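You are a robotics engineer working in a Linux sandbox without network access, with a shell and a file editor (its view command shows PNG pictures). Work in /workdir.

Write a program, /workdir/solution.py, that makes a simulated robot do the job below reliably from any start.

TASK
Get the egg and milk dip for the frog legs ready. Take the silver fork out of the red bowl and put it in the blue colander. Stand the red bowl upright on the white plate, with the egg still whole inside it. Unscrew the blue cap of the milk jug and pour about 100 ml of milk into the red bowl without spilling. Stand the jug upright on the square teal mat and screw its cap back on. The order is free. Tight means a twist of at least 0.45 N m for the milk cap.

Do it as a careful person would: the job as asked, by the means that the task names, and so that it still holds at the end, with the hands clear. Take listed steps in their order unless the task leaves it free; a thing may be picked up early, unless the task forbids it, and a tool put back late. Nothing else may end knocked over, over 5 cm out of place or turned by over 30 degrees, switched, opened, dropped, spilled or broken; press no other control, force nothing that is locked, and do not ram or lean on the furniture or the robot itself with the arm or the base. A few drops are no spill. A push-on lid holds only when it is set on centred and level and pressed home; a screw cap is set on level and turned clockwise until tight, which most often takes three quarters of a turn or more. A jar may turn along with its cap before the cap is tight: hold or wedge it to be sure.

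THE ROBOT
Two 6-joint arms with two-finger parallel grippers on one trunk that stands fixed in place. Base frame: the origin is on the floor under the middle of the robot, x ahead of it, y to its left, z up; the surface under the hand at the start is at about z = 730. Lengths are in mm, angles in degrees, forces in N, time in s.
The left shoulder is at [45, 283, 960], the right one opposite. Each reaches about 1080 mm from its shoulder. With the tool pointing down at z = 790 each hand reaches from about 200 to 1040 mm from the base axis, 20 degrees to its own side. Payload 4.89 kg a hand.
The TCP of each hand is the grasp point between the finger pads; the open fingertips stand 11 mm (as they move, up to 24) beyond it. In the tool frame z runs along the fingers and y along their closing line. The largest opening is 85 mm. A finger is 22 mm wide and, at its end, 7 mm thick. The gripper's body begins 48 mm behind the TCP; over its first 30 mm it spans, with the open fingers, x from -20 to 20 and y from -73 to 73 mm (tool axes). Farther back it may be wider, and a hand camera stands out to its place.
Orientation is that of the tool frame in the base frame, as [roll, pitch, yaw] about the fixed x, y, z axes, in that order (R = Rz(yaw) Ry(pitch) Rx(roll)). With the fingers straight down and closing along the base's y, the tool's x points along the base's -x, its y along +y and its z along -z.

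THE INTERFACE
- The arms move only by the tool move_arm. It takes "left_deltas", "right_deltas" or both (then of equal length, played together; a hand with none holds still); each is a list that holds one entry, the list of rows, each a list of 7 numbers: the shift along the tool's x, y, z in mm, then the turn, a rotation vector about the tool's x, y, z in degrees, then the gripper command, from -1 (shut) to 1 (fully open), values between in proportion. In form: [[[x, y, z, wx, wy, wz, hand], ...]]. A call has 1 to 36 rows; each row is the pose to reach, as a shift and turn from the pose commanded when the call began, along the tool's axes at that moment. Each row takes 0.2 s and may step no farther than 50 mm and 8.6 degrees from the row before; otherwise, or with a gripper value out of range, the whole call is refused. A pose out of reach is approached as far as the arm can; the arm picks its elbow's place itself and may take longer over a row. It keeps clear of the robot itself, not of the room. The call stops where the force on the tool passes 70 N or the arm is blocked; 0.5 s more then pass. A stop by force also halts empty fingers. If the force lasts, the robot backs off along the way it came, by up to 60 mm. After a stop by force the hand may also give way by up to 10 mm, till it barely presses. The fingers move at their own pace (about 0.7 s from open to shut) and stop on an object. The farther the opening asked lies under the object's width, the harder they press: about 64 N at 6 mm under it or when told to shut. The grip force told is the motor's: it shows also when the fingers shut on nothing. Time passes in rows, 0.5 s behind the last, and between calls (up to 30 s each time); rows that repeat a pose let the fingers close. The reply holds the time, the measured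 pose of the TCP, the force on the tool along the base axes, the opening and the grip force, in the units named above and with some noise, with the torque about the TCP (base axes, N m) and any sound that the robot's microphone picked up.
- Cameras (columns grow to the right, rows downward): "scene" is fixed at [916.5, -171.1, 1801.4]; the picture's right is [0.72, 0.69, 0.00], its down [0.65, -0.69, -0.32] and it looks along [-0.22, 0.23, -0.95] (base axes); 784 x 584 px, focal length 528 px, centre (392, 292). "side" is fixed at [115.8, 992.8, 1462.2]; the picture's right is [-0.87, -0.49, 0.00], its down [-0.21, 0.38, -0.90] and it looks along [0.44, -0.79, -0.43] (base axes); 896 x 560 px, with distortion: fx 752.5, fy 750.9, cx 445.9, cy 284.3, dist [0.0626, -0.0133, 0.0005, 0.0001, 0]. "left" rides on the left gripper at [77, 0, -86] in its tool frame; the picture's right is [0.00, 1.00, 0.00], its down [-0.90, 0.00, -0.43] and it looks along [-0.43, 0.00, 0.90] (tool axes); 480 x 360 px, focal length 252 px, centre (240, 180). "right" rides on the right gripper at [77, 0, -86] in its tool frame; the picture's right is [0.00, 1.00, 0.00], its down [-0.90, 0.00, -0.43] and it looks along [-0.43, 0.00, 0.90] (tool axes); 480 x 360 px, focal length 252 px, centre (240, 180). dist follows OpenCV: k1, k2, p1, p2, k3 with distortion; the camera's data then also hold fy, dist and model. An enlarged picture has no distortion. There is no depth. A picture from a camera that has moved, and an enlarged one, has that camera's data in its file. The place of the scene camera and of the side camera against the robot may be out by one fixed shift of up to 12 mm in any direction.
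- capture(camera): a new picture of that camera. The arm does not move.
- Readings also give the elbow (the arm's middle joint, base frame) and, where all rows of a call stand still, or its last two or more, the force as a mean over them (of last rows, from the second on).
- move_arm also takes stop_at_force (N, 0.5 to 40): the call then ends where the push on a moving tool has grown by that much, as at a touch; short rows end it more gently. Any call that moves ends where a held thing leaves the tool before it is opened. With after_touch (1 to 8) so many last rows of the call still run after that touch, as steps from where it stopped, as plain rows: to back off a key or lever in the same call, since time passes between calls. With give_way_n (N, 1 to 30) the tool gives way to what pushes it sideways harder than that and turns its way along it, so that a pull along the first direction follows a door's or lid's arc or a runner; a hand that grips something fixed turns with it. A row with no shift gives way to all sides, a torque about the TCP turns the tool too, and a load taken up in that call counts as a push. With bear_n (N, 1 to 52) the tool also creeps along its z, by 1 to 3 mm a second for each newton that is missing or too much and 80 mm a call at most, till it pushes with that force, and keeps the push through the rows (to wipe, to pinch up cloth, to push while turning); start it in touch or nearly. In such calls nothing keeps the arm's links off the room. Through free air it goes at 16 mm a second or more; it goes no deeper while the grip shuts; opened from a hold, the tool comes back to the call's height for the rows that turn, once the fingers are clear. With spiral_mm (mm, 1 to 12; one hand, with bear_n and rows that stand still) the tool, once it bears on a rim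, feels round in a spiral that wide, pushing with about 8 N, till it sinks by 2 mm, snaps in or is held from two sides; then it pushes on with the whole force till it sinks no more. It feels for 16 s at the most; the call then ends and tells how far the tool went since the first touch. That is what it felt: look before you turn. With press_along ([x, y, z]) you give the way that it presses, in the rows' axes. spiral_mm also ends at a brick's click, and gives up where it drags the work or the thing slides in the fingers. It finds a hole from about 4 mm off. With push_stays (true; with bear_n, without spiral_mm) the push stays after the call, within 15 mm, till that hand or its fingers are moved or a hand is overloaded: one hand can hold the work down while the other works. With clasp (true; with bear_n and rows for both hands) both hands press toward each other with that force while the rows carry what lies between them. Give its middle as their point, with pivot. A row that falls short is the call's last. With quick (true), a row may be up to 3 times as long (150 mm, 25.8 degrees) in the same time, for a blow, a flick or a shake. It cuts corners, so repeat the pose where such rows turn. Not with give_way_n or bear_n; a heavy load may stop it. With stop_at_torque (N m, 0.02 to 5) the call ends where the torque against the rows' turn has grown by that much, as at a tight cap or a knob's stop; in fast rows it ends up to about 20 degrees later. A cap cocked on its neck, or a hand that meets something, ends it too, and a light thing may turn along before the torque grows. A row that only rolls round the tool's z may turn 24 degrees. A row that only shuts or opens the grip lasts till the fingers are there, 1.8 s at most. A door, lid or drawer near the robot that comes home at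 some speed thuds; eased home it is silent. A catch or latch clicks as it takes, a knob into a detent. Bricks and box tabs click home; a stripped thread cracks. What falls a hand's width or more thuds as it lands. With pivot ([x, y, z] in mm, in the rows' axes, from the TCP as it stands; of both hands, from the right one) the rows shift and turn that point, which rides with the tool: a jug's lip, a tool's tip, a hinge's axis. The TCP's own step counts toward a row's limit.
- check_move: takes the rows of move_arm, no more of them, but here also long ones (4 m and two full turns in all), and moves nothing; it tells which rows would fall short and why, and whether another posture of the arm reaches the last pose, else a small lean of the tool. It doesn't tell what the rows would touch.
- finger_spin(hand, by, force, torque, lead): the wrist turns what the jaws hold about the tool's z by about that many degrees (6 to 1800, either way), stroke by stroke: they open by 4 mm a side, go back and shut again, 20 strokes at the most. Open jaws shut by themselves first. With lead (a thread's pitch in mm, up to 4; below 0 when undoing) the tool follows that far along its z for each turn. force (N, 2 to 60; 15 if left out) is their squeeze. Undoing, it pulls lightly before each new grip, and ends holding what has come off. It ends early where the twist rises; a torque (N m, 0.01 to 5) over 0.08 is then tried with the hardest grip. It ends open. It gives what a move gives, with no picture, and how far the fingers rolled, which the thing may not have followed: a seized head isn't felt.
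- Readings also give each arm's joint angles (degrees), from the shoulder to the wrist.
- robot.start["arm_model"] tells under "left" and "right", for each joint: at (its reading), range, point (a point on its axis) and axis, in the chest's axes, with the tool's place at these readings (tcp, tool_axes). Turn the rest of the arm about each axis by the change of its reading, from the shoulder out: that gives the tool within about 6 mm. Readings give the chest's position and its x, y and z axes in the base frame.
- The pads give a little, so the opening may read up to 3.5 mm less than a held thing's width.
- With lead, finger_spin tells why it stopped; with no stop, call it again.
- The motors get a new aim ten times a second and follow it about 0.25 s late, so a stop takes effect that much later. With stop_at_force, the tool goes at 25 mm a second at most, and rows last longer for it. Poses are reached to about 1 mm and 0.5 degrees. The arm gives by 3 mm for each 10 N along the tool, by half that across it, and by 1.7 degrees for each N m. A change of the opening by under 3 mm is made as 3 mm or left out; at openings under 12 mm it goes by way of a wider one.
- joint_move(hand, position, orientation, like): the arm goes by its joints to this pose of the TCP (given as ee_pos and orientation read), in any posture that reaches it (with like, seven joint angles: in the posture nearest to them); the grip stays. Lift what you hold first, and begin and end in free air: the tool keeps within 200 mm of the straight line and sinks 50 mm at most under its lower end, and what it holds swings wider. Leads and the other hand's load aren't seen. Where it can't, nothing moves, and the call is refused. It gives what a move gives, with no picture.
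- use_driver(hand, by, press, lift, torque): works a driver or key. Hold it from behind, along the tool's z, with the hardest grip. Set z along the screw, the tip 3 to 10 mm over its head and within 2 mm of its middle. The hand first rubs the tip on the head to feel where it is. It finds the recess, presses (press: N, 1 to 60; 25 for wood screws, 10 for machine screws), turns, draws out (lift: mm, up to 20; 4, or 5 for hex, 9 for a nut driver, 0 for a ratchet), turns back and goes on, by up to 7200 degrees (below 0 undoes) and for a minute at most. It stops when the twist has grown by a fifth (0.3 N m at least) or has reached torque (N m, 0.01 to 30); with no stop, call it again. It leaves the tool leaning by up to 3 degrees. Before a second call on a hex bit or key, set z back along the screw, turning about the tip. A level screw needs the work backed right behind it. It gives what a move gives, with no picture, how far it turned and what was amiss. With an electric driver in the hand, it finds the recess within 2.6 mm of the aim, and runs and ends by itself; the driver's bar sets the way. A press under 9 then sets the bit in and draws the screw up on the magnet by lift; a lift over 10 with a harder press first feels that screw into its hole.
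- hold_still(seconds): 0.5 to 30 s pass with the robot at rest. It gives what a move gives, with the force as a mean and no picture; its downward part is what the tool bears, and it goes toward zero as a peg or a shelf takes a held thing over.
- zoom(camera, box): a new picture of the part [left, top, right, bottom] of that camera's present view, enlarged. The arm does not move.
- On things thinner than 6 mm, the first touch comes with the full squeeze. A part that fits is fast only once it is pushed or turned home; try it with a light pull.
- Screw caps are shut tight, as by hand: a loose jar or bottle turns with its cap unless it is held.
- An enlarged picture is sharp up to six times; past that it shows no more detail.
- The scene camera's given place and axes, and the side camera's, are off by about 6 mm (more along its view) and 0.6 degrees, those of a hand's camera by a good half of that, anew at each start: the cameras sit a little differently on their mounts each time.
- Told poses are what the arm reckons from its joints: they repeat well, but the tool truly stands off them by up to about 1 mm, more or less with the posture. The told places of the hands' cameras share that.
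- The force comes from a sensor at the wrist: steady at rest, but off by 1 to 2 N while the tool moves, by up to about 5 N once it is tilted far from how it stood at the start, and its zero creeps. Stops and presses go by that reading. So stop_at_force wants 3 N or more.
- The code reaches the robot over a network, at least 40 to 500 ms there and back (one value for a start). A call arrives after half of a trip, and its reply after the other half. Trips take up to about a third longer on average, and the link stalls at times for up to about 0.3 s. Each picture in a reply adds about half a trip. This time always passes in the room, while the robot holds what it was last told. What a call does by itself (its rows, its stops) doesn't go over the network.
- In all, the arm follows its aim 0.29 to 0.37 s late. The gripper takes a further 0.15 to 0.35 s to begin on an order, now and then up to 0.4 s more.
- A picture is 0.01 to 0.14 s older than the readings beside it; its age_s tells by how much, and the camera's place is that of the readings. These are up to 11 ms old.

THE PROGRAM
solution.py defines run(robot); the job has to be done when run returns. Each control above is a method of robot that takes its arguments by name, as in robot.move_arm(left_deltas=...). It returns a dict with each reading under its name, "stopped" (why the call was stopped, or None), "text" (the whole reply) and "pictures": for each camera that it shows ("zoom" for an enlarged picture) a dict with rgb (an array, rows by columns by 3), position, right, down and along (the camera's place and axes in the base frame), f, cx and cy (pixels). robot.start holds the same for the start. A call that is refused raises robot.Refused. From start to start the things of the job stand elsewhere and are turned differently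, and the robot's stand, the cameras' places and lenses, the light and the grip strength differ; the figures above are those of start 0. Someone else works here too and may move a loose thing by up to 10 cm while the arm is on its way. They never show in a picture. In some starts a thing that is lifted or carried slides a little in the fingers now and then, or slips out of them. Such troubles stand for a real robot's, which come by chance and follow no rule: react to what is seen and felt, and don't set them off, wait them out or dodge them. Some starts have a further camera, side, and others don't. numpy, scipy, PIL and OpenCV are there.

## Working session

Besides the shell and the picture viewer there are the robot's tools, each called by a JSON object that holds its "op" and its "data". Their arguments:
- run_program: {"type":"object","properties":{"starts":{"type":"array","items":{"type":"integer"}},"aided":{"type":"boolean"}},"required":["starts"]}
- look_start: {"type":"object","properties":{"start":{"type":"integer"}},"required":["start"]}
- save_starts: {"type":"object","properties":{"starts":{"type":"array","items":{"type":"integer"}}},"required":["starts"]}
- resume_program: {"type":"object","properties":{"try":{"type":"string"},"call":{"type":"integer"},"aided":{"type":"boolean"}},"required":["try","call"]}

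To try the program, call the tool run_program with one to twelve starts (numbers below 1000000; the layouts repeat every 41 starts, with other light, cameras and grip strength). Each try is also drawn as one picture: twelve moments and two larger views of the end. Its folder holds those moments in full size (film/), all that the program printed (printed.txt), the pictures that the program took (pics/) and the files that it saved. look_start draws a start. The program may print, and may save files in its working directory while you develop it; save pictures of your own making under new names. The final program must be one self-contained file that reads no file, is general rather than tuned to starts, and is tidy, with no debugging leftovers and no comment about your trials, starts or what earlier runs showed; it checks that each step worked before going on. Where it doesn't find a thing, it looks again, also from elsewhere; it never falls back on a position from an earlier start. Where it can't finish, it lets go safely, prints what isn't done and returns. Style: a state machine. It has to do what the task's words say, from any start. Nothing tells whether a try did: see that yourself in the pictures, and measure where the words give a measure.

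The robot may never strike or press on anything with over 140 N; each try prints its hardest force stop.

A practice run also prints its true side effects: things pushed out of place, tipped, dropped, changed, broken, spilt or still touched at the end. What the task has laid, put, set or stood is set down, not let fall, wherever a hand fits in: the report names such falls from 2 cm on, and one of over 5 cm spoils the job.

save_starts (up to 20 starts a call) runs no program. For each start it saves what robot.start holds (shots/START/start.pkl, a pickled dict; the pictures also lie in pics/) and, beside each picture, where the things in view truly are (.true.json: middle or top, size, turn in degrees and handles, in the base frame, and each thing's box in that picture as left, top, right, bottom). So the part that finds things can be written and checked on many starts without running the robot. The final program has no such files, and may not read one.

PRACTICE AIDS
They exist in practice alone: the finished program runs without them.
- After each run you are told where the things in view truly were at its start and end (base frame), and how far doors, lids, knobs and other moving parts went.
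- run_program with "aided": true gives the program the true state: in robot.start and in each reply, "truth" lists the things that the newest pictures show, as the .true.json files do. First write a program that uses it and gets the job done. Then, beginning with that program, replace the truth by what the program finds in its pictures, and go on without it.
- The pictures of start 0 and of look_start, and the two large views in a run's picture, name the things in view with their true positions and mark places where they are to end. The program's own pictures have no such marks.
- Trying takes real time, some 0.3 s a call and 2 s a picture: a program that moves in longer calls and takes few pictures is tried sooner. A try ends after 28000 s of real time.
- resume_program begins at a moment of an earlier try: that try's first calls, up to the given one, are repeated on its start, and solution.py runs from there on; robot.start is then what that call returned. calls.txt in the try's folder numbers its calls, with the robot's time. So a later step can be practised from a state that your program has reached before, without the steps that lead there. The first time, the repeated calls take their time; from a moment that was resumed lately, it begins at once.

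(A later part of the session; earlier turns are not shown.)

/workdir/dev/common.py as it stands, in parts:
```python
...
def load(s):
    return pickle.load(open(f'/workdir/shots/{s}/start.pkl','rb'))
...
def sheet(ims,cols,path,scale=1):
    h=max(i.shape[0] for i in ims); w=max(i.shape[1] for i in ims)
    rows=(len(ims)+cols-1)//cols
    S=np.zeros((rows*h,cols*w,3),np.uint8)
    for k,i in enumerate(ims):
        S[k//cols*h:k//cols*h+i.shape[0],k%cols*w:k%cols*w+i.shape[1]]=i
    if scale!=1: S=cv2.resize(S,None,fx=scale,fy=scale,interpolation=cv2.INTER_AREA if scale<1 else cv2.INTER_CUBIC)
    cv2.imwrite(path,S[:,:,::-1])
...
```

```bash
sed -n 860,1250p /workdir/solution.py
```

```text
    def __init__(self, robot):
        self.link = Link(robot)
        self.left, self.right = Arm(self.link, "left", 1), Arm(self.link, "right", -1)
        self.scene = Camera(self.link, "scene")
        self.at = {}
        self.blocked = 0

    def room(self, arm, poses, near=(), meanwhile=()):
        """The arm's narrowest gap in these poses, but for the things it is to come near.

        A degree left to a joint counts as 3 mm, and the gap to the trunk by half. The other arm counts
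        where it is, or else in the poses that it will have meanwhile.
        """
        slack = arm.slack(poses)
        if slack < 0:
            return slack
        other = self.left if arm is self.right else self.right
        balls = np.vstack([arm.balls(pose) for pose in poses])
        things = [(at_height(foot, 0), max(shape.radius, 60), foot[2] + shape.top)
                  for shape, foot in self.at.items() if shape not in near]
        return min(3 * slack, beside(balls, *TRUNK) / 2, *(beside(balls, *cylinder) for cylinder in (BASE, *things)),
                   *(between(balls, other.balls(pose)) for pose in meanwhile or [other.pose]))

    def room_to(self, arm, goal, near=(), meanwhile=()):
        """The room at that goal, provided that the joints allow the route there."""
        room = self.room(arm, [goal], near, meanwhile)
        if room < 0:
            return room
        least = min(arm.slack([arm.pose]), 0) - 1
        return room if arm.slack([pose for way in arm.route(goal) for pose in steps(way)]) >= least else -1.0

    def roomiest(self, options, room, enough=35.0):
        """The first option with enough room, or else the one with most; a later one after each blocked try."""
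        usable = []
        for option in options:
            gap = min(room(option), enough)
            if gap > 5:
                usable.append((gap, option))
            if sum(gap == enough for gap, _ in usable) > self.blocked:
                break
        if not usable:
            raise Trouble("no pose leaves the arm room")
        return sorted(usable, key=lambda entry: -entry[0])[min(self.blocked, len(usable) - 1)][1]

    def vantage(self, arm, point, distance, pitch=80.0, aside=0.0):
        yaw = arm.facing(point) + aside
        options = (aimed(point, yaw + swing, slope, distance)
                   for slope in np.arange(pitch, 15, -10)[:5] for swing in swings(25, 75))
        return self.roomiest(options, lambda pose: self.room_to(arm, pose))

    def glance(self, camera, shape, within=25.0):
        """The thing's place as the camera sees it now near its last one, which is then updated; or None."""
        foot = self.at[shape]
        view = camera.zoom(foot + shape.top * UP, 1.15 * shape.radius + within)
        seen = find(view, shape, HEIGHTS[shape], foot, within)
        if seen.score < SURE[shape]:
            return None
        self.at[shape] = seen.foot
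        return seen.foot

    def still_there(self, camera, shape):
        """The thing's place by a last look before the fingers go in."""
        before = self.at[shape]
        foot = self.glance(camera, shape, 20.0)
        if foot is None or apart(foot, before) > 12:
            raise Trouble(f"the {shape.name} is no longer where it was")
        return foot

    def was_moved(self, shape):
        """Whether the scene camera shows the thing away from its last place, which is then updated."""
        foot = self.at[shape]
        now = self.glance(self.scene, shape, 130.0)
        if now is None or apart(now, foot) < 15:
            self.at[shape] = foot
        return self.at[shape] is not foot

    def sweep(self, arm):
        """Pictures of the whole table: from the scene camera, then from the hand in several places."""
        arm.travel(arm.rest)
        yield self.scene.look()
        for x, y in ((450, 250), (450, -150), (750, -150), (750, 250)):
            arm.travel(self.vantage(arm, np.array([x, y * arm.side, TABLE + 100]), 450.0, 65.0))
            yield arm.look()

    def search(self, arm, shape):
        for view in self.sweep(arm):
            seen = find(view, shape, HEIGHTS[shape])
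            if seen.score > SURE[shape]:
                self.at[shape] = seen.foot
                return
        raise Trouble(f"the {shape.name} is nowhere to be seen")

    def locate(self, arm, shape, pitch=80.0):
        """Where the thing stands now, seen from near by with that hand's camera, which stays there."""
        for aside in (0.0, 0.0, 50.0, -50.0):
            if shape not in self.at:
                self.search(arm, shape)
            guess = self.at[shape]
            arm.travel(self.vantage(arm, guess + shape.top * UP, 180.0 + 1.4 * shape.radius, pitch, aside))
            foot = self.glance(arm, shape, 35.0)
            if foot is not None and apart(foot, guess) < 35:
                return foot
            seen = find(arm.look(), shape, HEIGHTS[shape], guess)
            if seen.score > SURE[shape]:
                self.at[shape] = seen.foot
            elif aside:
                self.search(arm, shape)
        raise Trouble(f"the {shape.name} can't be made out")

    def align(self, arm, shape):
        """Finds how the hand's camera really sits on its mount by looking at one thing from four sides."""
        top = self.locate(arm, shape) + shape.top * UP
        views, points = [], []
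        for aside, distance in ((-100.0, 300.0), (-35.0, 420.0), (35.0, 300.0), (100.0, 420.0)):
            arm.travel(self.vantage(arm, top, distance, 75.0, aside))
            view = arm.zoom(top, 1.5 * shape.radius)
            seen = find(view, shape, HEIGHTS[shape], top, 25.0)
            if seen.score > 0.6:
                views.append(view)
                points.append(fit(view, shape, seen.place).foot + shape.top * UP)
        mount, point, misfit = calibrate(views, points, top[2]) if len(views) > 2 else (SAME, top, math.inf)
        if misfit > 2.5:
            raise Trouble(f"the views of the {shape.name} don't agree")
        arm.mount = arm.mount @ mount
        self.at[shape] = point - shape.top * UP


# ---------------------------------------------------------------- the job

MILK = 100.0
LIP = np.array([-18.0, 0.0, 248.0])
WAIT_TILT, FIRST_TILT, LAST_TILT = 60.0, 84.0, 106.0
JUG_CARRY = 860.0
CAP_GRIP, CAP_WIDTH, CAP_LOOSE = 257.5, 42.8, 3.5
FINGERTIPS, JUG_SHOULDER = 21 * UP, 225.5
HELD_CAP = Pose(CAP_GRIP * UP, tool(0.0))
HAND_OVER = Pose(np.array([500.0, -100.0, 1250.0]), tool(130.0, -35.0, 180.0))
CAP_TORQUE = 0.75
THREAD_PITCH = 3.5
TRIES = 5


def millilitres(level):
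    """How much milk the bowl holds round the egg at that level."""
    return float(np.interp(level, (0, 13, 20.2, 45), (0, 22, 82, 330)))


def rim_grip(bowl, side, roll):
    """The tool on the bowl's rim at that bearing, leaning as the wall does."""
    return Pose(bowl + 63.7 * heading(side) + 57 * UP, tool(side + 180, 83.0, roll))


def fork_grip(fork, roll):
    return (fork @ Pose(np.zeros(3), tool(180.0, 65.0, roll))).back(9.0)


def cap_grip(jug, yaw, pitch=90.0):
    R = tool(yaw, pitch)
    return Pose(jug + (CAP_GRIP - 21) * UP + (90 - pitch) / 10 * UP - 21 * R[:, 2], R)


def handle_grip(jug):
    """The tool on the handle's bar of a jug in that pose."""
    return jug @ Pose(HANDLE, tool(180.0, 40.0)).back(5.0)


def pouring(bowl, yaw, tilt):
    """The jug tipped toward that bearing with its lip over the bowl, as low as it clears the rim and the table."""
    R = slanted(np.zeros(3), yaw + 180, tilt).R
    offset = -20 * heading(yaw)
    points = (JUG.points - LIP) @ R.T + offset
    floor = np.interp(np.linalg.norm(points[:, :2], axis=1), (75, 115), (bowl[2] + BOWL.top + 18, TABLE + 60))
    return Pose(at_height(bowl + offset, np.max(floor - points[:, 2])) - R @ LIP, R)


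def carried(jug):
    """That pose of the jug at the height where it passes over the other things."""
    return jug.moved((JUG_CARRY - (jug @ JUG.points)[:, 2].min()) * UP)


class State(Enum):
    PLAN = auto()
    SURVEY = auto()
    TAKE_BOWL = auto()
    STAND_BOWL = auto()
    TAKE_FORK = auto()
    LAY_FORK = auto()
    TAKE_JUG = auto()
    STAND_JUG = auto()
    HOLD_JUG = auto()
    UNSCREW = auto()
    POUR = auto()
    RETURN_JUG = auto()
    SCREW_ON = auto()
    FETCH_FORK = auto()
    FETCH_CAP = auto()
    TURN_CAP = auto()
    REVIEW = auto()
    RECOVER = auto()
    GIVE_UP = auto()
    DONE = auto()


FORK_STATES = {State.TAKE_FORK, State.LAY_FORK, State.FETCH_FORK}


class Goal(Enum):
    BOWL = "the bowl on the plate"
    FORK = "the fork in the colander"
    JUG = "the jug on the mat"
    MILK = "the milk in the bowl"
    CAP = "the cap tight again"


class Job(Cell):
    """The state machine: each state is the method of its name and returns the next state."""

    def __init__(self, robot):
        super().__init__(robot)
        self.done = set()
        self.surveyed = False
        self.jug_top = CAP
        self.regrips = 0
        self.setbacks, self.blocks = Counter(), Counter()

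    def run(self):
        state = State.PLAN
        while state is not State.DONE:
            self.blocked = self.blocks[state]
            try:
                state = getattr(self, state.name.lower())()
            except Trouble as trouble:
                print(f"{state.name}: {trouble}")
                self.blocks[state] += isinstance(trouble, Blocked)
                self.setbacks[state] += 1
                state = State.RECOVER if self.setbacks[state] < TRIES else State.GIVE_UP
        missing = [goal.value for goal in Goal if goal not in self.done]
        print("Not done: " + ", ".join(missing) if missing else "The dip is ready.")

    def plan(self):
        """Picks the next step from what is done and what the hands hold; only the fork can be left out."""
        left, right, done = self.left.load, self.right.load, self.done
        given_up = {state for state, count in self.setbacks.items() if count >= TRIES}
        if given_up - FORK_STATES:
            return State.DONE
        if not self.surveyed:
            return State.SURVEY
        if Goal.BOWL not in done:
            return State.STAND_BOWL if right is BOWL else State.TAKE_BOWL
        if Goal.FORK not in done and not given_up:
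            return State.LAY_FORK if right is FORK else State.TAKE_FORK
        if Goal.JUG not in done and self.jug_top is CAP and right is not JUG:
            return State.STAND_JUG if left is JUG else State.TAKE_JUG
        if Goal.CAP in done:
            return State.REVIEW
        if Goal.JUG in done and self.jug_top is MOUTH and left is not CAP:
            return State.FETCH_CAP
        if right is not JUG:
            return State.HOLD_JUG
        if self.jug_top is CAP:
            return State.UNSCREW
        if Goal.MILK not in done:
            return State.POUR
        return State.SCREW_ON if Goal.JUG in done else State.RETURN_JUG

    def survey(self):
        for arm in (self.left, self.right):
            arm.travel(arm.rest)
        view = self.scene.look()
        for shape in (BOWL, COLANDER, PLATE, MAT, CAP):
            seen = find(view, shape, HEIGHTS[shape])
            if seen.score > SURE[shape]:
                self.at[shape] = seen.foot
        shifts = []
        for arm, shape in ((self.left, MAT), (self.right, PLATE)):
            self.align(arm, shape)
            arm.travel(arm.rest)
            foot = self.at[shape]
            seemed = self.glance(self.scene, shape, 60.0)
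            shifts += [] if seemed is None else [foot - seemed]
            self.at[shape] = foot
        if shifts:
            self.scene.mount = self.scene.mount.moved(np.mean(shifts, axis=0) @ view.pose.R)
            self.scene.whole = self.scene.look()
        self.surveyed = True
        return State.PLAN

    # ------------------------------------------------------------ the bowl

    def take_bowl(self):
        arm = self.right
        self.left.travel(self.left.rest)
        bowl = self.locate(arm, BOWL)
        view = arm.zoom(bowl + 60 * UP, 100.0)
        fork, egg = fork_in_bowl(view, bowl), egg_in_bowl(view, bowl)

        def room(option):
            grips = [rim_grip(bowl + rise * UP, *option) for rise in (0, 80)]
            return min(self.room(arm, grips, (BOWL, PLATE)), math.inf if egg is None else apart(egg, grips[0].p) - 30)

        sides = [side for side in arm.facing(bowl) + 180 + swings(20, 180)
                 if fork is None or abs(wrap(side - bearing(fork.p - bowl))) > 55]
        grip = self.roomiest([(side, roll) for side in sides for roll in (90.0, -90.0)], room)
        arm.travel(rim_grip(bowl, *grip).back(78.0))
        bowl = self.still_there(arm, BOWL)
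        arm.reach(rim_grip(bowl, *grip), 38.0)
        arm.take(BOWL, slanted(bowl, 0.0), 5.2)
        del self.at[BOWL]
        arm.go(arm.pose.moved(88 * UP), 60.0)
        return State.STAND_BOWL

    def stand_bowl(self):
        arm, watcher = self.right, self.left
        if PLATE not in self.at:
            self.search(watcher, PLATE)
        self.was_moved(PLATE)
        hover = at_height(self.at[PLATE], PLATE_WELL + 55)
        poses = (arm.putting(slanted(hover, arm.place.yaw + swing)) for swing in swings(20, 160))
        arm.travel(self.roomiest(poses, lambda pose: self.room(arm, steps(line(arm.pose, pose), 5), (PLATE, COLANDER))),
                   110.0, arm.pose.p[2])
        plate = self.locate(watcher, PLATE, 50.0)
        if apart(plate, hover) > 25:
            watcher.travel(watcher.rest)
            raise Trouble("the plate has been moved")
        for _ in range(2):
            arm.believe(bowl_in_fingers(watcher.zoom(arm.place.p + 40 * UP, 120.0), arm.place))
            short = arm.lower(slanted(at_height(plate, PLATE_WELL), arm.place.yaw), 4.0)
            if short < 9:
                break
        if short > 45:
            raise Trouble(f"the bowl came to rest {short:.0f} mm above the plate's well")
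        self.at[BOWL] = arm.place.p
        arm.leave(32.0)
        bowl = self.glance(watcher, BOWL)
        if bowl is None or apart(bowl, plate) > 10 or abs(bowl[2] - PLATE_WELL) > 6:
            raise Trouble("the bowl doesn't stand in the middle of the plate")
        self.done.add(Goal.BOWL)
        watcher.travel(watcher.rest)
        return State.PLAN

    # ------------------------------------------------------------ the fork

    def take_fork(self):
        arm = self.right
        self.locate(arm, COLANDER)
        for pitch in (88.0, 72.0):
            bowl = self.locate(arm, BOWL, pitch)
            view = arm.zoom(bowl + 60 * UP, 100.0)
            fork = fork_in_bowl(view, bowl)
            if fork is not None:
                break
        else:
            return State.PLAN if self.fork_is_laid() else State.FETCH_FORK
        if egg_in_bowl(view, bowl) is None:
            print("The egg isn't to be seen in the bowl.")
        fork = fork @ SAME.moved([20.0, 0.0, 0.0])
        roll = self.roomiest((0.0, 180.0), lambda roll: self.room(arm, [fork_grip(fork, roll)], (BOWL, PLATE)))
        arm.travel(fork_grip(fork, roll).back(70.0))
        fork = fork.moved(at_height(self.still_there(arm, BOWL) - bowl, 0))
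        arm.reach(fork_grip(fork, roll), 38.0)
        arm.take(FORK, fork, 14.0)
        arm.go(arm.pose.moved(120 * UP), 80.0)
        return State.LAY_FORK

    def lay_fork(self):
        arm = self.right
        self.was_moved(COLANDER)
        colander = self.at[COLANDER]
        poses = (arm.putting(slanted(colander + 68 * heading(side) + 57 * UP, side, tilt))
                 for tilt in (11.0, 5.0) for side in 195 + swings(15, 165))
        pose = self.roomiest(poses, lambda pose: self.room(arm, [pose.back(130.0), pose], (COLANDER,)), 15.0)
        arm.travel(pose.back(130.0), 150.0)
        if self.was_moved(COLANDER):
            raise Trouble("the colander has been moved")
        for _ in range(3):
            if arm.feel(pose, 5.5) < 20:
                break
        arm.leave(30.0)
        if not self.fork_is_laid():
            raise Trouble("the fork isn't to be seen in the colander")
        return State.PLAN

    def fork_is_laid(self):
        """Looks into the colander for the fork, and withdraws the hand."""
        arm = self.right
        colander = self.locate(arm, COLANDER)
        if fork_in_colander(arm.zoom(colander + 35 * UP, 110.0), colander) is not None:
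            self.done.add(Goal.FORK)
        arm.travel(arm.rest)
        return Goal.FORK in self.done
```

```bash
sed -n 1250,1623p /workdir/solution.py
```

```text
        return Goal.FORK in self.done

    # ------------------------------------------------------------ the jug

    def find_jug(self):
        """The standing jug's pose with x toward its handle, by the left hand's camera."""
        for pitch in (80.0, 65.0, 50.0):
            foot = self.locate(self.left, self.jug_top, pitch)
            yaw = handle_bearing(self.left.zoom(foot + 170 * UP, 110.0), foot)
            if yaw is not None:
                return slanted(foot, yaw)
        raise Trouble("the jug's handle can't be made out")

    def jug_places(self):
        """The poses of the jug on the mat that leave the right hand most room at the handle."""
        arm, mat = self.right, at_height(self.at[MAT], MAT_TOP)
        places = [slanted(mat, arm.facing(mat) + 180 + swing) for swing in swings(15, 75)]
        rooms = [self.room(arm, [grip.back(70.0), grip], (MAT,), [self.left.rest]) for grip in map(handle_grip, places)]
        return [place for place, room in zip(places, rooms) if room >= min(30.0, max(rooms) - 5)]

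    def mat_under(self, jug):
        """Where the mat lies, seen past the jug with the left hand's camera."""
        self.left.travel(self.vantage(self.left, jug + 70 * UP, 420.0, 50.0))
        mat = self.glance(self.left, MAT, 110.0)
        if mat is None or apart(jug, mat) > 30:
            raise Trouble("the mat isn't under the jug")
        return mat

    def check_jug_on_mat(self):
        if apart(self.mat_under(self.at[self.jug_top]), self.locate(self.left, self.jug_top)) > 12:
            raise Trouble("the jug doesn't stand on the middle of the mat")
        self.done.add(Goal.JUG)

    def take_jug(self):
        arm = self.left
        self.right.travel(self.right.rest)
        jug = self.find_jug()
        options = [(arm.facing(jug.p) + swing, pitch) for pitch in (70, 60, 50, 40) for swing in swings(20, 60)]
        grip = self.roomiest(options, lambda option: self.room(
            arm, [cap_grip(jug.p, *option), cap_grip(jug.p + 60 * UP, *option)], (CAP,)), 15.0)
        arm.travel(cap_grip(jug.p, *grip).back(85.0))
        jug = Pose(self.still_there(arm, CAP), jug.R)
        arm.reach(cap_grip(jug.p, *grip), 70.0)
        arm.take(JUG, jug, CAP_WIDTH)
        del self.at[CAP]
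        arm.go(arm.pose.moved(60 * UP), 60.0)
        return State.STAND_JUG

    def stand_jug(self):
        arm = self.left
        if MAT not in self.at:
            self.search(self.right, MAT)
        self.was_moved(MAT)
        start = arm.place

        def route(place, rise, aside):
            goal = Pose(at_height(place.p, TABLE + rise), place.R)
            first = Pose(at_height(start.p, TABLE + rise), start.R)
            via = first.toward(goal, 0.5).moved(aside * np.cross(UP, heading(bearing(goal.p - first.p))))
            return [arm.putting(pose) for pose in (first, via, goal)]

        places = self.jug_places()
        routes = (route(place, rise, aside) for rise in (60.0, 130.0) for place in places for aside in swings(50, 150))
        way = self.roomiest(routes, lambda way: self.room(arm, steps(through(way), 15)), 12.0)
        arm.go(way[0], 80.0)
        arm.follow(through(way), 110.0)
        if self.was_moved(MAT):
            raise Trouble("the mat has been moved")
        self.set_jug_down(arm, 70.0)
        self.check_jug_on_mat()
        return State.PLAN

    def set_jug_down(self, arm, opening):
        short = arm.lower(slanted(at_height(self.at[MAT], MAT_TOP), arm.place.yaw), 3.0)
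        if short > 25:
            raise Trouble(f"the jug came to rest {short:.0f} mm above the mat")
        self.at[self.jug_top] = at_height(arm.place.p, MAT_TOP)
        arm.leave(opening)

    def hold_jug(self):
        arm = self.right
        jug = self.find_jug()
        grip = handle_grip(jug)
        ways = [line(arm.pose, grip.back(70.0), bulge=bulge) for bulge in (0.0, 50.0, 100.0)]
        try:
            arm.follow(self.roomiest(ways, lambda way: self.room(arm, steps(way, 9) + [grip], (self.jug_top,)), 15.0))
        except Trouble:
            if self.jug_top is CAP:
                self.done.discard(Goal.JUG)
            raise
        jug = Pose(self.still_there(self.left, self.jug_top), jug.R)
        arm.reach(handle_grip(jug), 47.0)
        arm.take(JUG, jug, 15.7)
        return State.PLAN

    def over_cap(self, jug):
        """The left hand's grip on the cap from straight above."""
        arm = self.left
        grips = (cap_grip(jug, arm.facing(jug) + swing) for swing in swings(30, 90))
        return self.roomiest(grips, lambda grip: self.room(arm, [grip.back(85.0)], (CAP, MOUTH)))

    def unscrew(self):
        arm = self.left
        grip = self.over_cap(self.locate(arm, CAP))
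        arm.travel(grip.back(85.0))
        arm.reach(Pose(self.still_there(arm, CAP) + CAP_GRIP * UP, grip.R), 62.0)
        stop, _ = arm.spin(by=-720.0, force=50.0, lead=-THREAD_PITCH)
        if "come off" not in stop:
            raise Trouble(f"the cap didn't come off: {stop}")
        self.at[MOUTH], self.jug_top = self.at.pop(CAP), MOUTH
        self.lift_cap()
        return State.PLAN

    def lift_cap(self):
        """Lifts the loose cap off the neck, and looks that the jug is open."""
        arm = self.left
        arm.take(CAP, arm.pose @ HELD_CAP, CAP_WIDTH)
        arm.go(arm.pose.back(60.0), 50.0)
        self.locate(arm, MOUTH, 88.0)

    def carry_jug(self, goal):
        """Brings the open jug by its handle to that pose, over the other things."""
        arm = self.right
        start = arm.place
        arm.go(arm.putting(carried(start)), 80.0)
        arm.follow(lambda t: arm.putting(carried(start.toward(goal, t))), 110.0)

    def regard_jug(self):
        """Looks with the left hand's camera how the jug hangs in the right hand; tells whether that hold is good."""
        arm = self.right
        gripped = arm.pose @ handle_grip(SAME).inverse()
        seen = jug_in_fingers(self.left.look(), gripped)
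        return arm.believe(seen) and np.linalg.norm(seen.place @ HANDLE - gripped @ HANDLE) < 25

    def pour(self):
        arm, watcher = self.right, self.left
        watcher.travel(watcher.rest)
        self.was_moved(BOWL)
        bowl = self.at[BOWL]
        self.at.pop(MOUTH, None)
        self.done.discard(Goal.JUG)

        def tipping(yaw):
            return [arm.putting(pouring(bowl, yaw, tilt)) for tilt in (WAIT_TILT, FIRST_TILT, 95.0, LAST_TILT)]

        def posts(yaw):
            return [aimed(bowl + 40 * UP, yaw - 90 + swing, pitch, distance)
                    for distance in (400.0, 480.0) for pitch in (48.0, 56.0) for swing in swings(15, 60)]

        def room(yaw):
            sweep = tipping(yaw)
            own = self.room(arm, sweep, (BOWL, PLATE, MAT))
            if own < 0:
                return own
            return min(own, 2 * max(self.room(watcher, [post], meanwhile=sweep) for post in posts(yaw)))

        yaw = self.roomiest([yaw for yaw in arm.facing(bowl) + swings(5, 90) if -15 < yaw < 105], room)
        self.carry_jug(pouring(bowl, yaw, WAIT_TILT))
        sweep = (*tipping(yaw), arm.pose)
        watcher.travel(self.roomiest(posts(yaw), lambda post: self.room_to(watcher, post, meanwhile=sweep)))
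        if self.glance(watcher, BOWL, 110.0) is None or apart(self.at[BOWL], bowl) > 25:
            raise Trouble("the bowl isn't under the jug")
        bowl = self.still_there(watcher, BOWL)
        self.tip(bowl, yaw, WAIT_TILT, 90.0)
        if not self.regard_jug() and self.regrips < 2:
            print("The jug has slid in the fingers, and is to be set down and taken anew.")
            self.regrips += 1
            return State.RETURN_JUG
        try:
            self.dose(bowl, yaw)
        finally:
            if arm.holds():
                self.tip(bowl, yaw, WAIT_TILT, 90.0)
        self.done.add(Goal.MILK)
        watcher.travel(watcher.rest)
        return State.PLAN

    def tip(self, bowl, yaw, tilt, speed):
        arm = self.right
        now = math.degrees(math.acos(arm.place.R[2, 2]))
        off = arm.place.p - pouring(bowl, yaw, now).p
        arm.follow(lambda t: arm.putting(pouring(bowl, yaw, now + t * (tilt - now)).moved((1 - t) * off)), speed)

    def dose(self, bowl, yaw):
        """Tips the jug bit by bit while the left camera gauges the milk; tips it back for each exact reading."""
        def gauge():
            view = self.left.zoom(bowl + 40 * UP, 90.0)
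            seen = fit(view, BOWL, slanted(bowl, 0.0), 6.0)
            if seen.score < 0.3 or apart(seen.foot, bowl) > 12:
                raise Trouble("the bowl is no longer under the jug")
            return millilitres(milk_level(view, bowl)), self.link.readings["time"]

        tilt = FIRST_TILT
        volume, then = gauge()
        while volume < MILK - 10:
            self.tip(bowl, yaw, tilt, 60.0)
            flow, nudged = 0.0, False
            while volume + 1.5 * flow < MILK - 3:
                nudged = flow < 5 and not (nudged and volume > 40)
                if nudged:
                    tilt += 0.4 if volume else 0.8
                    if tilt > LAST_TILT:
                        raise Trouble(f"the jug gave only {volume:.0f} ml")
                    self.right.play([self.right.putting(pouring(bowl, yaw, tilt))])
                else:
                    self.link.wait(0.5)
                before, earlier = volume, then
                volume, then = gauge()
                flow = (volume - before) / (then - earlier)
            self.tip(bowl, yaw, tilt - 10, 120.0)
            self.link.wait(4.0)
            volume, then = gauge()
            tilt -= 0.4
        print(f"Poured about {volume:.0f} ml.")

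    def return_jug(self):
        arm = self.right
        self.left.travel(self.left.rest)
        self.at.pop(MOUTH, None)
        self.was_moved(MAT)
        place = self.jug_places()[0]
        self.carry_jug(place)
        arm.go(arm.putting(place.moved(65 * UP)), 80.0)
        self.mat_under(place.p)
        self.regard_jug()
        self.set_jug_down(arm, 47.0)
        self.check_jug_on_mat()
        return State.PLAN

    def screw_on(self):
        arm = self.left
        seat = at_height(self.locate(arm, MOUTH, 88.0), MAT_TOP + CAP_LOOSE)
        grip = self.over_cap(seat)
        arm.travel(arm.putting(grip.back(85.0) @ HELD_CAP))
        arm.believe(cap_in_fingers(arm.zoom(arm.place.p + CAP.top * UP, 2.3 * CAP.radius), arm.place))
        lowest = seat + max(0.0, JUG_SHOULDER - (arm.grasp.inverse() @ FINGERTIPS)[2]) * UP
        if arm.lower(Pose(lowest, arm.place.R), 5.0) > 4:
            arm.wriggle()
        if arm.place.p[2] > lowest[2] + 4 and self.setbacks[State.SCREW_ON] < 2:
            raise Trouble("the cap didn't go over the jug's neck")
        seated = arm.place.p[2] < seat[2] + 6
        arm.let_go(55.0)
        if not seated:
            raise Trouble("the cap has slid in the fingers, and is left on the neck to be taken anew")
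        self.at[CAP], self.jug_top = self.at.pop(MOUTH), CAP
        arm.go(grip, 50.0)
        stop, rolled = arm.spin(by=900.0, force=40.0, lead=THREAD_PITCH, torque=CAP_TORQUE)
        arm.leave(65.0)
        if "torque asked for" not in stop or rolled < 120:
            raise Trouble(f"the cap didn't run down its thread: {rolled:.0f} degrees, {stop}")
        self.right.leave(47.0)
        if self.locate(arm, CAP)[2] > MAT_TOP + 2:
            raise Trouble("the cap stands too high")
        self.done.add(Goal.CAP)
        return State.PLAN

    # ------------------------------------------------------------ things that have slipped

    def fetch_fork(self):
        """Looks at the fallen fork from straight above, so that its height doesn't matter, and feels down to it."""
        arm = self.right
        middle = fork_fallen(self.scene.whole, self.scene.look())
        for _ in range(2):
            if middle is not None:
                arm.travel(self.vantage(arm, middle.p, 380.0, 90.0))
                middle = fork_near(arm.zoom(middle.p, 130.0), middle)
        if middle is None:
            raise Trouble("the fork is nowhere to be seen")
        grips = (fork_grip(Pose(at_height(middle @ [55, 0, 0], TABLE + 6), middle.R), roll) for roll in (0.0, 180.0))
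        grip = self.roomiest(grips, lambda grip: self.room_to(arm, grip, (MAT, PLATE)), 15.0)
        arm.travel(grip.moved(135 * UP))
        arm.grip(28.0)
        arm.feel(grip, 4.0)
        arm.take(FORK, Pose(at_height(middle @ [72, 0, 0], arm.pose.p[2] - 25), middle.R), 12.0)
        arm.go(arm.pose.moved(100 * UP), 80.0)
        return State.LAY_FORK

    def over_loose_cap(self, arm):
        """Brings that hand over the fallen cap; tells the grip on it, and the place of a jug that would wear it so."""
        below = (CAP.top - LOOSE_CAP.top - 2) * UP
        cap = self.locate(arm, LOOSE_CAP)
        options = [(arm.facing(cap) + swing, pitch) for pitch in (90.0, 70.0, 55.0) for swing in swings(30, 150)]
        yaw, pitch = self.roomiest(options, lambda option: self.room_to(
            arm, cap_grip(cap - below, *option), (LOOSE_CAP, MAT, PLATE)), 12.0)
        arm.travel(cap_grip(cap - below, yaw, pitch).back(70.0))
        foot = self.still_there(arm, LOOSE_CAP) - below
        return cap_grip(foot, yaw, pitch), slanted(foot, yaw)

    def take_loose_cap(self, arm, grip, place):
        arm.reach(grip, 58.0)
        arm.take(CAP, place, CAP_WIDTH)
        del self.at[LOOSE_CAP]
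        arm.go(grip.moved(70 * UP), 80.0)

    def fetch_cap(self):
        """Looks for the cap on the jug's neck, then on the table; there the shut fingertips feel which side is up."""
        arm, jug = self.left, self.at[MOUTH]
        arm.travel(self.vantage(arm, jug + CAP.top * UP, 210.0))
        if cap_on_neck(arm.look(), jug):
            grip = self.over_cap(jug + 5 * UP)
            arm.travel(grip.back(85.0))
            arm.reach(grip, 62.0)
            self.lift_cap()
            return State.PLAN
        if self.right.load is JUG:
            self.right.leave(47.0)
        self.right.travel(self.right.rest)
        grip, place = self.over_loose_cap(arm)
        arm.grip(0.0)
        arm.go(grip.moved(35 * UP), 100.0)
        closed_side_up = arm.feel(grip.moved(5 * UP), 4.0, 2.0)
        arm.go(grip.back(70.0), 100.0)
        if not closed_side_up:
            arm.travel(arm.rest)
            return State.TURN_CAP
        self.take_loose_cap(arm, grip, place)
        return State.PLAN

    def turn_cap(self):
        """The right hand takes the overturned cap and holds its closed side out to the left hand."""
        left, right = self.left, self.right
        self.take_loose_cap(right, *self.over_loose_cap(right))
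        right.travel(right.putting(HAND_OVER @ HELD_CAP))
        grip = right.place @ HELD_CAP @ Pose(31 * UP, turn([1, 1, 0], 180.0))
        left.travel(grip.back(90.0))
        left.reach(grip, 62.0)
        left.take(CAP, grip @ HELD_CAP, CAP_WIDTH)
        right.leave(62.0)
        right.travel(right.rest)
        left.travel(left.rest)
        return State.PLAN

    # ------------------------------------------------------------ the end, and setbacks

    def review(self):
        """With the hands clear, looks whether the bowl and the jug still stand where they belong."""
        for arm in (self.left, self.right):
            arm.travel(arm.rest)
        for goal, shapes in ((Goal.BOWL, (BOWL, PLATE)), (Goal.JUG, (CAP, MAT))):
            for shape in shapes:
                self.was_moved(shape)
            if apart(*(self.at[shape] for shape in shapes)) > 25:
                self.done.discard(goal)
                raise Trouble(f"no longer true: {goal.value}")
        return State.DONE

    def recover(self):
        """Frees the empty hands, and withdraws each hand that carries no more than the cap."""
        for arm in (self.left, self.right):
            if not arm.holds():
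                arm.let_go(max(arm.width + 15, 40.0))
            if arm.load in (None, CAP):
                if arm.pose.p[2] < CRUISE - 40:
                    arm.go(arm.pose.back(50.0), 80.0)
                arm.travel(arm.rest)
        return State.PLAN

    def give_up(self):
        """Puts back what the hands hold where they took it, and clears them away."""
        with suppress(Trouble):
            self.recover()
        for arm in (self.right, self.left):
            with suppress(Trouble):
                if arm.holds() and max(arm.place.gap(arm.taken_from)) > 10:
                    arm.travel(arm.putting(arm.taken_from.moved(40 * UP)), 110.0)
                    arm.lower(arm.taken_from, 4.0)
                if arm.holds():
                    arm.leave(arm.width + 30)
                arm.travel(arm.rest)
        return State.PLAN


def run(robot):
    Job(robot).run()
```

```bash
cd /workdir/runs; d=$(ls -d 047_*start87); echo $d; ls $d; cat $d/printed.txt; cat $d/milk.txt | tail -30; cat $d/seen.txt | tail -30; grep -n "" $d/log.txt | tail -60
```

```text
047_start87
calls.txt
film
film.png
jug150.pkl
jug215.pkl
jug225.pkl
log.txt
milk.txt
pics
printed.txt
seen.txt
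solution.py
v001.pkl
v002.pkl
v003.pkl
v006.pkl
v009.pkl
v013.pkl
v017.pkl
v021.pkl
v025.pkl
v028.pkl
v031.pkl
v035.pkl
v038.pkl
v041.pkl
v044.pkl
v046.pkl
v047.pkl
v049.pkl
v050.pkl
v053.pkl
v058.pkl
v063.pkl
v064.pkl
v069.pkl
v074.pkl
v077.pkl
v078.pkl
v082.pkl
v087.pkl
v091.pkl
v097.pkl
v098.pkl
v101.pkl
v102.pkl
v104.pkl
v109.pkl
v112.pkl
v119.pkl
v121.pkl
v122.pkl
v123.pkl
v125.pkl
v129.pkl
v131.pkl
v140.pkl
v142.pkl
v147.pkl
v148.pkl
v150.pkl
v151.pkl
v154.pkl
v156.pkl
v158.pkl
v160.pkl
v162.pkl
v164.pkl
v166.pkl
v168.pkl
v170.pkl
v172.pkl
v174.pkl
v176.pkl
v178.pkl
v180.pkl
v182.pkl
v184.pkl
v186.pkl
v188.pkl
v190.pkl
v192.pkl
v194.pkl
v196.pkl
v198.pkl
v200.pkl
v202.pkl
v205.pkl
v209.pkl
v214.pkl
v215.pkl
v219.pkl
v224.pkl
v225.pkl
v230.pkl
v232.pkl
v234.pkl
v235.pkl
v237.pkl
v242.pkl
v244.pkl
v255.pkl
v259.pkl
v260.pkl
v261.pkl
v262.pkl
Poured about 95 ml.
RETURN_JUG: nothing is to be felt under the milk jug
The dip is ready.
347.3 tilt 62.0 level 0.0
355.2 tilt 85.1 level 0.0
356.3 tilt 85.5 level 0.0
357.4 tilt 86.4 level 0.0
358.6 tilt 87.2 level 0.0
359.7 tilt 87.9 level 0.0
360.9 tilt 89.0 level 0.0
362.0 tilt 89.4 level 0.0
363.2 tilt 90.3 level 0.0
364.3 tilt 91.4 level 0.0
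365.4 tilt 91.8 level 0.0
366.6 tilt 92.8 level 0.0
367.7 tilt 93.7 level 0.0
368.8 tilt 94.2 level 3.3
370.3 tilt 94.2 level 6.1
371.4 tilt 95.1 level 10.2
372.7 tilt 95.1 level 13.1
373.8 tilt 95.1 level 13.4
374.9 tilt 95.7 level 13.4
376.0 tilt 96.2 level 13.8
377.1 tilt 96.2 level 17.2
378.6 tilt 96.2 level 17.5
379.7 tilt 96.8 level 19.2
381.0 tilt 96.8 level 19.2
382.4 tilt 97.2 level 19.8
383.7 tilt 97.4 level 21.6
390.7 tilt 86.9 level 21.5
109 scene teal mat [396.6, 161.3, 730.0] -> [397.6, 162.3, 730.0] 
112 scene teal mat [396.6, 161.3, 730.0] -> [397.6, 162.3, 730.0] 
119 left teal mat [396.6, 161.3, 730.0] -> [396.7, 161.1, 730.0] 
121 left jug's cap [397.7, 160.9, 734.0] -> [397.2, 159.9, 734.6] 
122 left jug's cap [397.2, 159.9, 734.6] -> [397.2, 159.9, 734.6] 
125 left jug's cap [397.2, 159.9, 734.6] -> [397.0, 160.0, 734.7] 
129 left jug's cap [397.0, 160.0, 734.7] -> [397.0, 160.0, 734.6] 
131 left jug's cap [397.0, 160.0, 734.6] -> [397.4, 160.5, 733.8] 
140 left jug's mouth [397.4, 160.5, 733.8] -> [395.3, 160.3, 733.9] 
142 scene red bowl [424.6, -144.7, 734.6] -> [424.2, -146.9, 734.7] 
147 left red bowl [424.6, -144.7, 734.6] -> [426.3, -145.8, 734.8] 
148 left red bowl [426.3, -145.8, 734.8] -> [425.7, -145.3, 736.2] 
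150 jug in fingers score 0.61 swing 2 handle [ 0.1 -0.  -2. ]
209 scene teal mat [396.7, 161.1, 730.0] -> [397.7, 162.2, 730.0] 
214 left teal mat [396.7, 161.1, 730.0] -> [396.5, 161.1, 730.0] 
215 jug in fingers score 0.42 swing 8 handle [  8.4  -0.  -31.1]
219 scene teal mat [396.5, 161.1, 730.0] -> [397.7, 162.6, 730.0] 
224 left teal mat [396.5, 161.1, 730.0] -> [396.5, 161.3, 730.0] 
225 jug in fingers score 0.49 swing 3 handle [ 0.4 -0.  -8. ]
230 left teal mat [396.5, 161.3, 730.0] -> [396.5, 161.4, 730.0] 
232 left jug's mouth [395.5, 161.8, 734.0] -> [397.5, 171.5, 733.7] 
234 left jug's mouth [397.5, 171.5, 733.7] -> [397.6, 171.5, 733.8] 
237 left jug's mouth [397.6, 171.5, 733.8] -> [397.5, 171.5, 734.0] 
242 left jug's mouth [397.5, 171.5, 734.0] -> [397.5, 171.4, 733.8] 
244 cap in fingers score 0.83 [ 0.6  0.5 -0.6]
255 left jug's cap [397.5, 171.4, 733.8] -> [402.9, 166.3, 734.5] 
259 scene red bowl [425.7, -145.3, 736.2] -> [424.6, -146.9, 735.9] 
260 scene white plate [426.2, -145.4, 730.0] -> [425.5, -145.7, 730.0] 
261 scene jug's cap [402.9, 166.3, 734.5] -> [406.3, 165.3, 736.0] 
262 scene teal mat [396.5, 161.4, 730.0] -> [397.1, 162.1, 730.0] 
203:203 t386.1 move_arm  play<follow<tip<dose<pour<run right p[366, -205, 935] w15.5 g58.0 F[-1.2, 0.4, -1.6] M[0.17, -0.38, 0.14]
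204:204 t390.7 hold_still  wait<dose<pour<run<run<<module>
205:205 t390.7 zoom left zoom<zoom<gauge<dose<pour<run
206:206 t394.2 move_arm  play<follow<tip<pour<run<run right p[349, -222, 977] w15.5 g58.0 F[-0.2, 0.4, -2.4] M[0.07, -0.19, 0.02]
207:207 t396.2 move_arm  play<follow<travel<pour<run<run left p[347, -9, 1090] w42.5 g20.6 F[0.9, 0.2, -1.4] M[-0.09, 0.1, -0.05]
208:208 t400.3 move_arm  play<follow<travel<pour<run<run left p[359, 519, 1170] w42.5 g20.5 F[-0.2, -0.6, -0.4] M[0.12, -0.02, -0.03]
209:209 t400.3 zoom scene zoom<glance<_glance2<was_moved<return_jug<run
210:210 t403.1 move_arm  play<follow<go<carry_jug<return_jug<run right p[349, -222, 1046] w15.5 g59.2 F[-0.3, 0.7, -2.6] M[0.03, -0.19, 0.0]
211:211 t408.3 move_arm  play<follow<carry_jug<return_jug<run<run right p[371, 112, 1049] w15.5 g58.5 F[-0.5, 2.6, -3.6] M[-0.24, -0.01, -0.19]
212:212 t410.6 move_arm  play<follow<go<return_jug<run<run right p[373, 113, 986] w15.5 g59.1 F[-0.3, 2.8, -3.5] M[-0.25, 0.0, -0.19]
213:213 t415.7 move_arm  play<follow<travel<mat_under<return_jug<run left p[409, 320, 1094] w42.5 g20.0 F[0.0, 0.4, -0.2] M[-0.05, 0.02, 0.03]
214:214 t415.7 zoom left zoom<zoom<glance<_glance2<mat_under<return_jug
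215:215 t415.7 capture left look<regard_jug<return_jug<run<run<<module>
216:216 t420.4 move_arm  play<follow<go<lower<set_jug_down<return_jug right p[374, 116, 978] w15.5 g59.0 F[-0.4, 3.2, -3.7] M[-0.25, 0.0, -0.23]
217:217 t426.7 move_arm  play<feel<lower<set_jug_down<return_jug<run right p[374, 117, 920] w15.5 g57.8 F[-0.7, 3.0, -3.8] M[-0.23, -0.03, -0.24]
218:218 t431.7 move_arm  play<follow<travel<recover<run<run left p[361, 520, 1170] w42.5 g20.4 F[0.0, -0.5, -0.8] M[0.11, 0.02, -0.02]
219:219 t431.7 zoom scene zoom<glance<_glance2<was_moved<return_jug<run
220:220 t435.5 move_arm  play<follow<go<carry_jug<return_jug<run right p[374, 117, 1077] w15.5 g58.3 F[-0.6, 3.3, -4.3] M[-0.19, -0.06, -0.27]
221:221 t437.2 move_arm  play<follow<carry_jug<return_jug<run<run right p[374, 116, 1077] w15.5 g58.6 F[-1.1, 3.5, -4.8] M[-0.15, -0.12, -0.32]
222:222 t439.6 move_arm  play<follow<go<return_jug<run<run right p[374, 116, 1015] w15.5 g58.6 F[-0.9, 3.7, -3.8] M[-0.27, -0.05, -0.3]
223:223 t444.7 move_arm  play<follow<travel<mat_under<return_jug<run left p[408, 320, 1095] w42.5 g20.3 F[0.3, 0.4, -0.7] M[-0.05, 0.09, 0.01]
224:224 t444.7 zoom left zoom<zoom<glance<_glance2<mat_under<return_jug
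225:225 t444.7 capture left look<regard_jug<return_jug<run<run<<module>
226:226 t449.5 move_arm  play<follow<go<lower<set_jug_down<return_jug right p[372, 113, 955] w15.5 g59.0 F[-0.3, 3.0, -3.5] M[-0.26, 0.0, -0.18]
227:227 t454.1 move_arm  play<feel<lower<set_jug_down<return_jug<run right p[372, 113, 920] w15.5 g58.7 F[-0.4, 3.3, -3.1] M[-0.28, -0.05, -0.23] STOP stopped in row 20 (right hand): the force on the tool changed by as much as was asked; the commanded pose now lies on the row's line, as far along as the tool got
228:228 t456.0 move_arm  play<grip<let_go<leave<set_jug_down<return_jug right p[372, 113, 919] w47.7 g0.1 F[-0.7, 3.3, -0.9] M[-0.16, -0.09, -0.25]
229:229 t458.3 move_arm  play<follow<go<leave<set_jug_down<return_jug right p[345, 60, 964] w47.7 g0.0 F[-0.6, 3.4, -1.6] M[-0.1, -0.12, -0.25]
230:230 t458.3 zoom left zoom<zoom<glance<_glance2<mat_under<check_jug_on_mat
231:231 t462.4 move_arm  play<follow<travel<locate<check_jug_on_mat<return_jug left p[438, 148, 1098] w42.5 g19.5 F[-0.6, 0.0, 0.1] M[0.01, -0.05, 0.0]
232:232 t462.4 zoom left zoom<zoom<glance<_glance2<locate<check_jug_on_mat
233:233 t464.4 move_arm  play<follow<travel<locate<find_jug<hold_jug left p[440, 157, 1098] w42.5 g20.3 F[-0.7, -0.6, -0.3] M[0.13, -0.08, 0.01]
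234:234 t464.4 zoom left zoom<zoom<glance<_glance2<locate<find_jug
235:235 t464.4 zoom left zoom<zoom<find_jug<hold_jug<run<run
236:236 t466.7 move_arm  play<follow<hold_jug<run<run<<module> right p[354, 74, 964] w47.7 g0.1 F[-0.9, 3.1, -1.0] M[-0.16, -0.12, -0.23]
237:237 t466.7 zoom left zoom<zoom<glance<_glance2<still_there<hold_jug
238:238 t468.6 move_arm  play<follow<go<reach<hold_jug<run right p[358, 84, 955] w47.7 g0.1 F[-0.8, 3.3, -1.1] M[-0.17, -0.12, -0.23]
239:239 t471.9 move_arm  play<feel<reach<hold_jug<run<run right p[375, 122, 919] w47.7 g0.0 F[-0.8, 3.0, -1.4] M[-0.11, -0.12, -0.22]
240:240 t473.8 move_arm  play<grip<take<hold_jug<run<run right p[376, 122, 919] w15.5 g58.7 F[-0.7, 2.8, -1.6] M[-0.1, -0.15, -0.25]
241:241 t475.8 move_arm  play<follow<travel<locate<screw_on<run left p[456, 153, 1091] w42.5 g20.4 F[-1.2, -0.1, -0.3] M[0.04, -0.16, 0.0]
242:242 t475.8 zoom left zoom<zoom<glance<_glance2<locate<screw_on
243:243 t478.0 move_arm  play<follow<travel<screw_on<run<run left p[397, 171, 1081] w42.5 g20.4 F[0.1, -0.6, -0.2] M[0.14, 0.01, 0.0]
244:244 t478.0 zoom left zoom<zoom<screw_on<run<run<<module>
245:245 t480.5 move_arm  play<follow<go<lower<screw_on<run left p[399, 171, 1023] w42.5 g20.1 F[-0.6, 0.2, -0.2] M[0.03, -0.07, -0.01]
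246:246 t484.4 move_arm  play<feel<lower<screw_on<run<run left p[398, 172, 995] w42.5 g20.5 F[-0.6, -0.3, 0.8] M[0.03, -0.01, 0.0] STOP stopped in row 17 (left hand): the force on the tool changed by as much as was asked; the commanded pose now lies on the row's line, as far along as the tool got
247:247 t486.1 move_arm  play<grip<let_go<screw_on<run<run left p[398, 172, 995] w55.5 g0.1 F[-0.2, -0.2, 0.1] M[0.05, -0.02, 0.0]
248:248 t487.9 move_arm  play<follow<go<screw_on<run<run left p[398, 172, 995] w55.5 g0.1 F[0.1, -0.1, 0.0] M[0.04, 0.02, 0.0]
249:249 t518.0 finger_spin  spin<screw_on<run<run<<module><_run_code left p[398, 170, 994] w62.5 g0.0 F[-0.6, -1.3, -0.1] M[0.22, -0.06, -0.01] STOP the twist at the wrist rose to the torque asked for fingers rolled=251.0 || fingers rolled: 251.0 || strokes: 4
250:250 t519.4 move_arm  play<grip<let_go<leave<screw_on<run left p[398, 170, 994] w65.5 g0.1 F[-0.6, -1.1, -0.1] M[0.19, -0.06, -0.01]
251:251 t521.7 move_arm  play<follow<go<leave<screw_on<run left p[397, 170, 1069] w65.5 g0.0 F[-0.2, 0.1, -1.1] M[0.01, -0.01, -0.01]
252:252 t524.0 move_arm  play<grip<let_go<leave<screw_on<run right p[376, 122, 919] w47.7 g0.1 F[-0.8, 3.6, -1.7] M[-0.13, -0.13, -0.25]
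253:253 t526.4 move_arm  play<follow<go<leave<screw_on<run right p[353, 70, 967] w47.7 g0.1 F[-0.8, 3.5, -1.7] M[-0.1, -0.13, -0.24]
254:254 t529.2 move_arm  play<follow<travel<locate<screw_on<run left p[438, 158, 1108] w85.1 g0.0 F[-1.0, -0.1, -0.5] M[0.04, -0.14, 0.0]
255:255 t529.2 zoom left zoom<zoom<glance<_glance2<locate<screw_on
256:256 t532.7 move_arm  play<follow<travel<review<run<run left p[361, 520, 1171] w85.1 g0.1 F[0.2, 0.0, -0.3] M[0.03, 0.04, -0.01]
257:257 t534.8 move_arm  play<follow<travel<review<run<run right p[352, 70, 1090] w85.1 g0.0 F[-1.1, 3.3, -1.5] M[-0.12, -0.16, -0.27]
258:258 t539.1 move_arm  play<follow<travel<review<run<run right p[360, -520, 1172] w85.1 g0.0 F[-0.4, 1.2, -0.5] M[-0.18, -0.05, 0.01]
259:259 t539.1 zoom scene zoom<glance<_glance2<was_moved<review<run
260:260 t539.1 zoom scene zoom<glance<_glance2<was_moved<review<run
261:261 t539.1 zoom scene zoom<glance<_glance2<was_moved<review<run
262:262 t539.1 zoom scene zoom<glance<_glance2<was_moved<review<run
```

```bash
cd /workdir/dev; cat dbg.py
```

```text
# ---- practice-only logging
_call = Link.call
_log = open("log.txt", "w")
_n = [0]
def _logged(self, control, **a):
    import inspect
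    names = [f.function for f in inspect.stack()[1:7]]
    try:
        r = _call(self, control, **a)
    except Trouble as t:
        _log.write(f"REFUSED {control} {t}\n"); _log.flush(); raise
    _n[0] += 1
    h = "left" if ("left_deltas" in a or a.get("hand") == "left") else "right" if ("right_deltas" in a or a.get("hand") == "right") else None
    s = f"{_n[0]} t{self.readings.get('time')} {control} {a.get('camera','')} {'<'.join(names)}"
    if h:
        s += f" {h} p{np.round(r[h+'_ee_pos']).astype(int).tolist()} w{r[h+'_grip_width']} g{r[h+'_gripper_force']} F{r[h+'_ft_force']} M{r[h+'_moment']}"
    if r.get("stopped"): s += f" STOP {r['stopped']}"
    for k in r:
        if "sound" in k or "rolled" in k or "heard" in k: s += f" {k}={r[k]}"
    for ln in r.get("text", "").split("\n"):
        if ln and not ln.startswith(("time", "left", "right", "chest", "stopped")) and control not in ("zoom", "capture"): s += " || " + ln
    _log.write(s + "\n"); _log.flush()
    return r
Link.call = _logged
_view = Camera.view
def _viewed(self, picture):
    v = _view(self, picture)
    import pickle
    pickle.dump((dict(picture), v.pose.p, v.pose.R), open(f"v{_n[0]:03d}.pkl", "wb"))
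    return v
Camera.view = _viewed
_level = milk_level
_jobs = []
_init = Job.__init__
def _init2(self, robot):
    _init(self, robot); _jobs.append(self)
Job.__init__ = _init2
def milk_level(view, bowl):
    l = _level(view, bowl)
    j = _jobs[0]
    _log_extra.append(f"{j.link.readings['time']:.1f} tilt {math.degrees(math.acos(j.right.place.R[2, 2])):.1f} level {l:.1f}")
    open("milk.txt", "w").write("\n".join(_log_extra) + "\n")
    return l
_log_extra = []

_glance = Cell.glance
_seen = open("seen.txt", "w")
def _glance2(self, camera, shape, within=25.0):
    before = self.at[shape]
    r = _glance(self, camera, shape, within)
    _seen.write(f"{_n[0]} {camera.name} {shape.name} {before.round(1).tolist()} -> {None if r is None else r.round(1).tolist()} {'' if r is None or apart(r, before) < 12 else 'MOVED %.0f' % apart(r, before)}\n"); _seen.flush()
    return r
Cell.glance = _glance2
_jif = jug_in_fingers
def jug_in_fingers(view, jug):
    import pickle
    pickle.dump((jug.p, jug.R), open(f"jug{_n[0]:03d}.pkl", "wb"))
    r = _jif(view, jug)
    _seen.write(f"{_n[0]} jug in fingers score {r.score:.2f} swing {r.place.gap(jug)[1]:.0f} handle {np.round(jug.inverse() @ r.place @ HANDLE - HANDLE, 1)}\n"); _seen.flush()
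    return r

_cif = cap_in_fingers
def cap_in_fingers(view, cap):
    r = _cif(view, cap)
    _seen.write(f"{_n[0]} cap in fingers score {r.score:.2f} {np.round(r.foot - cap.p, 1)}\n"); _seen.flush()
    return r
```

```bash
cd /workdir/runs/047_start87; ls pics | tail -40 | tr '\n' ' '; grep -c "practice-only" /workdir/solution.py; md5sum /workdir/solution.py
```

```text
237_zoom.json 237_zoom.png 241_zoom.json 241_zoom.png 245_zoom.json 245_zoom.png 251_zoom.json 251_zoom.png 252_left.json 252_left.png 257_zoom.json 257_zoom.png 262_zoom.json 262_zoom.png 263_left.json 263_left.png 269_zoom.json 269_zoom.png 271_zoom.json 271_zoom.png 273_zoom.json 273_zoom.png 274_zoom.json 274_zoom.png 276_zoom.json 276_zoom.png 281_zoom.json 281_zoom.png 283_zoom.json 283_zoom.png 296_zoom.json 296_zoom.png 300_zoom.json 300_zoom.png 301_zoom.json 301_zoom.png 302_zoom.json 302_zoom.png 303_zoom.json 303_zoom.png 0
45fd7061d37342e801c063e7d5922961  /workdir/solution.py
```

```bash
cd /workdir/dev; python3 - <<'E'
import pickle,cv2,numpy as np
from common import sheet
ims=[]
for n in (202,205):
    p,_,_=pickle.load(open(f'/workdir/runs/047_start87/v{n}.pkl','rb'))
    im=cv2.resize(np.asarray(p['rgb'],np.uint8),(480,360)).copy(); cv2.putText(im,str(n),(4,22),0,0.7,(255,255,0),2); ims.append(im)
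sheet(ims,2,'/workdir/dev/out/s87.png',1.0)
E
```

```text
(no output)
```

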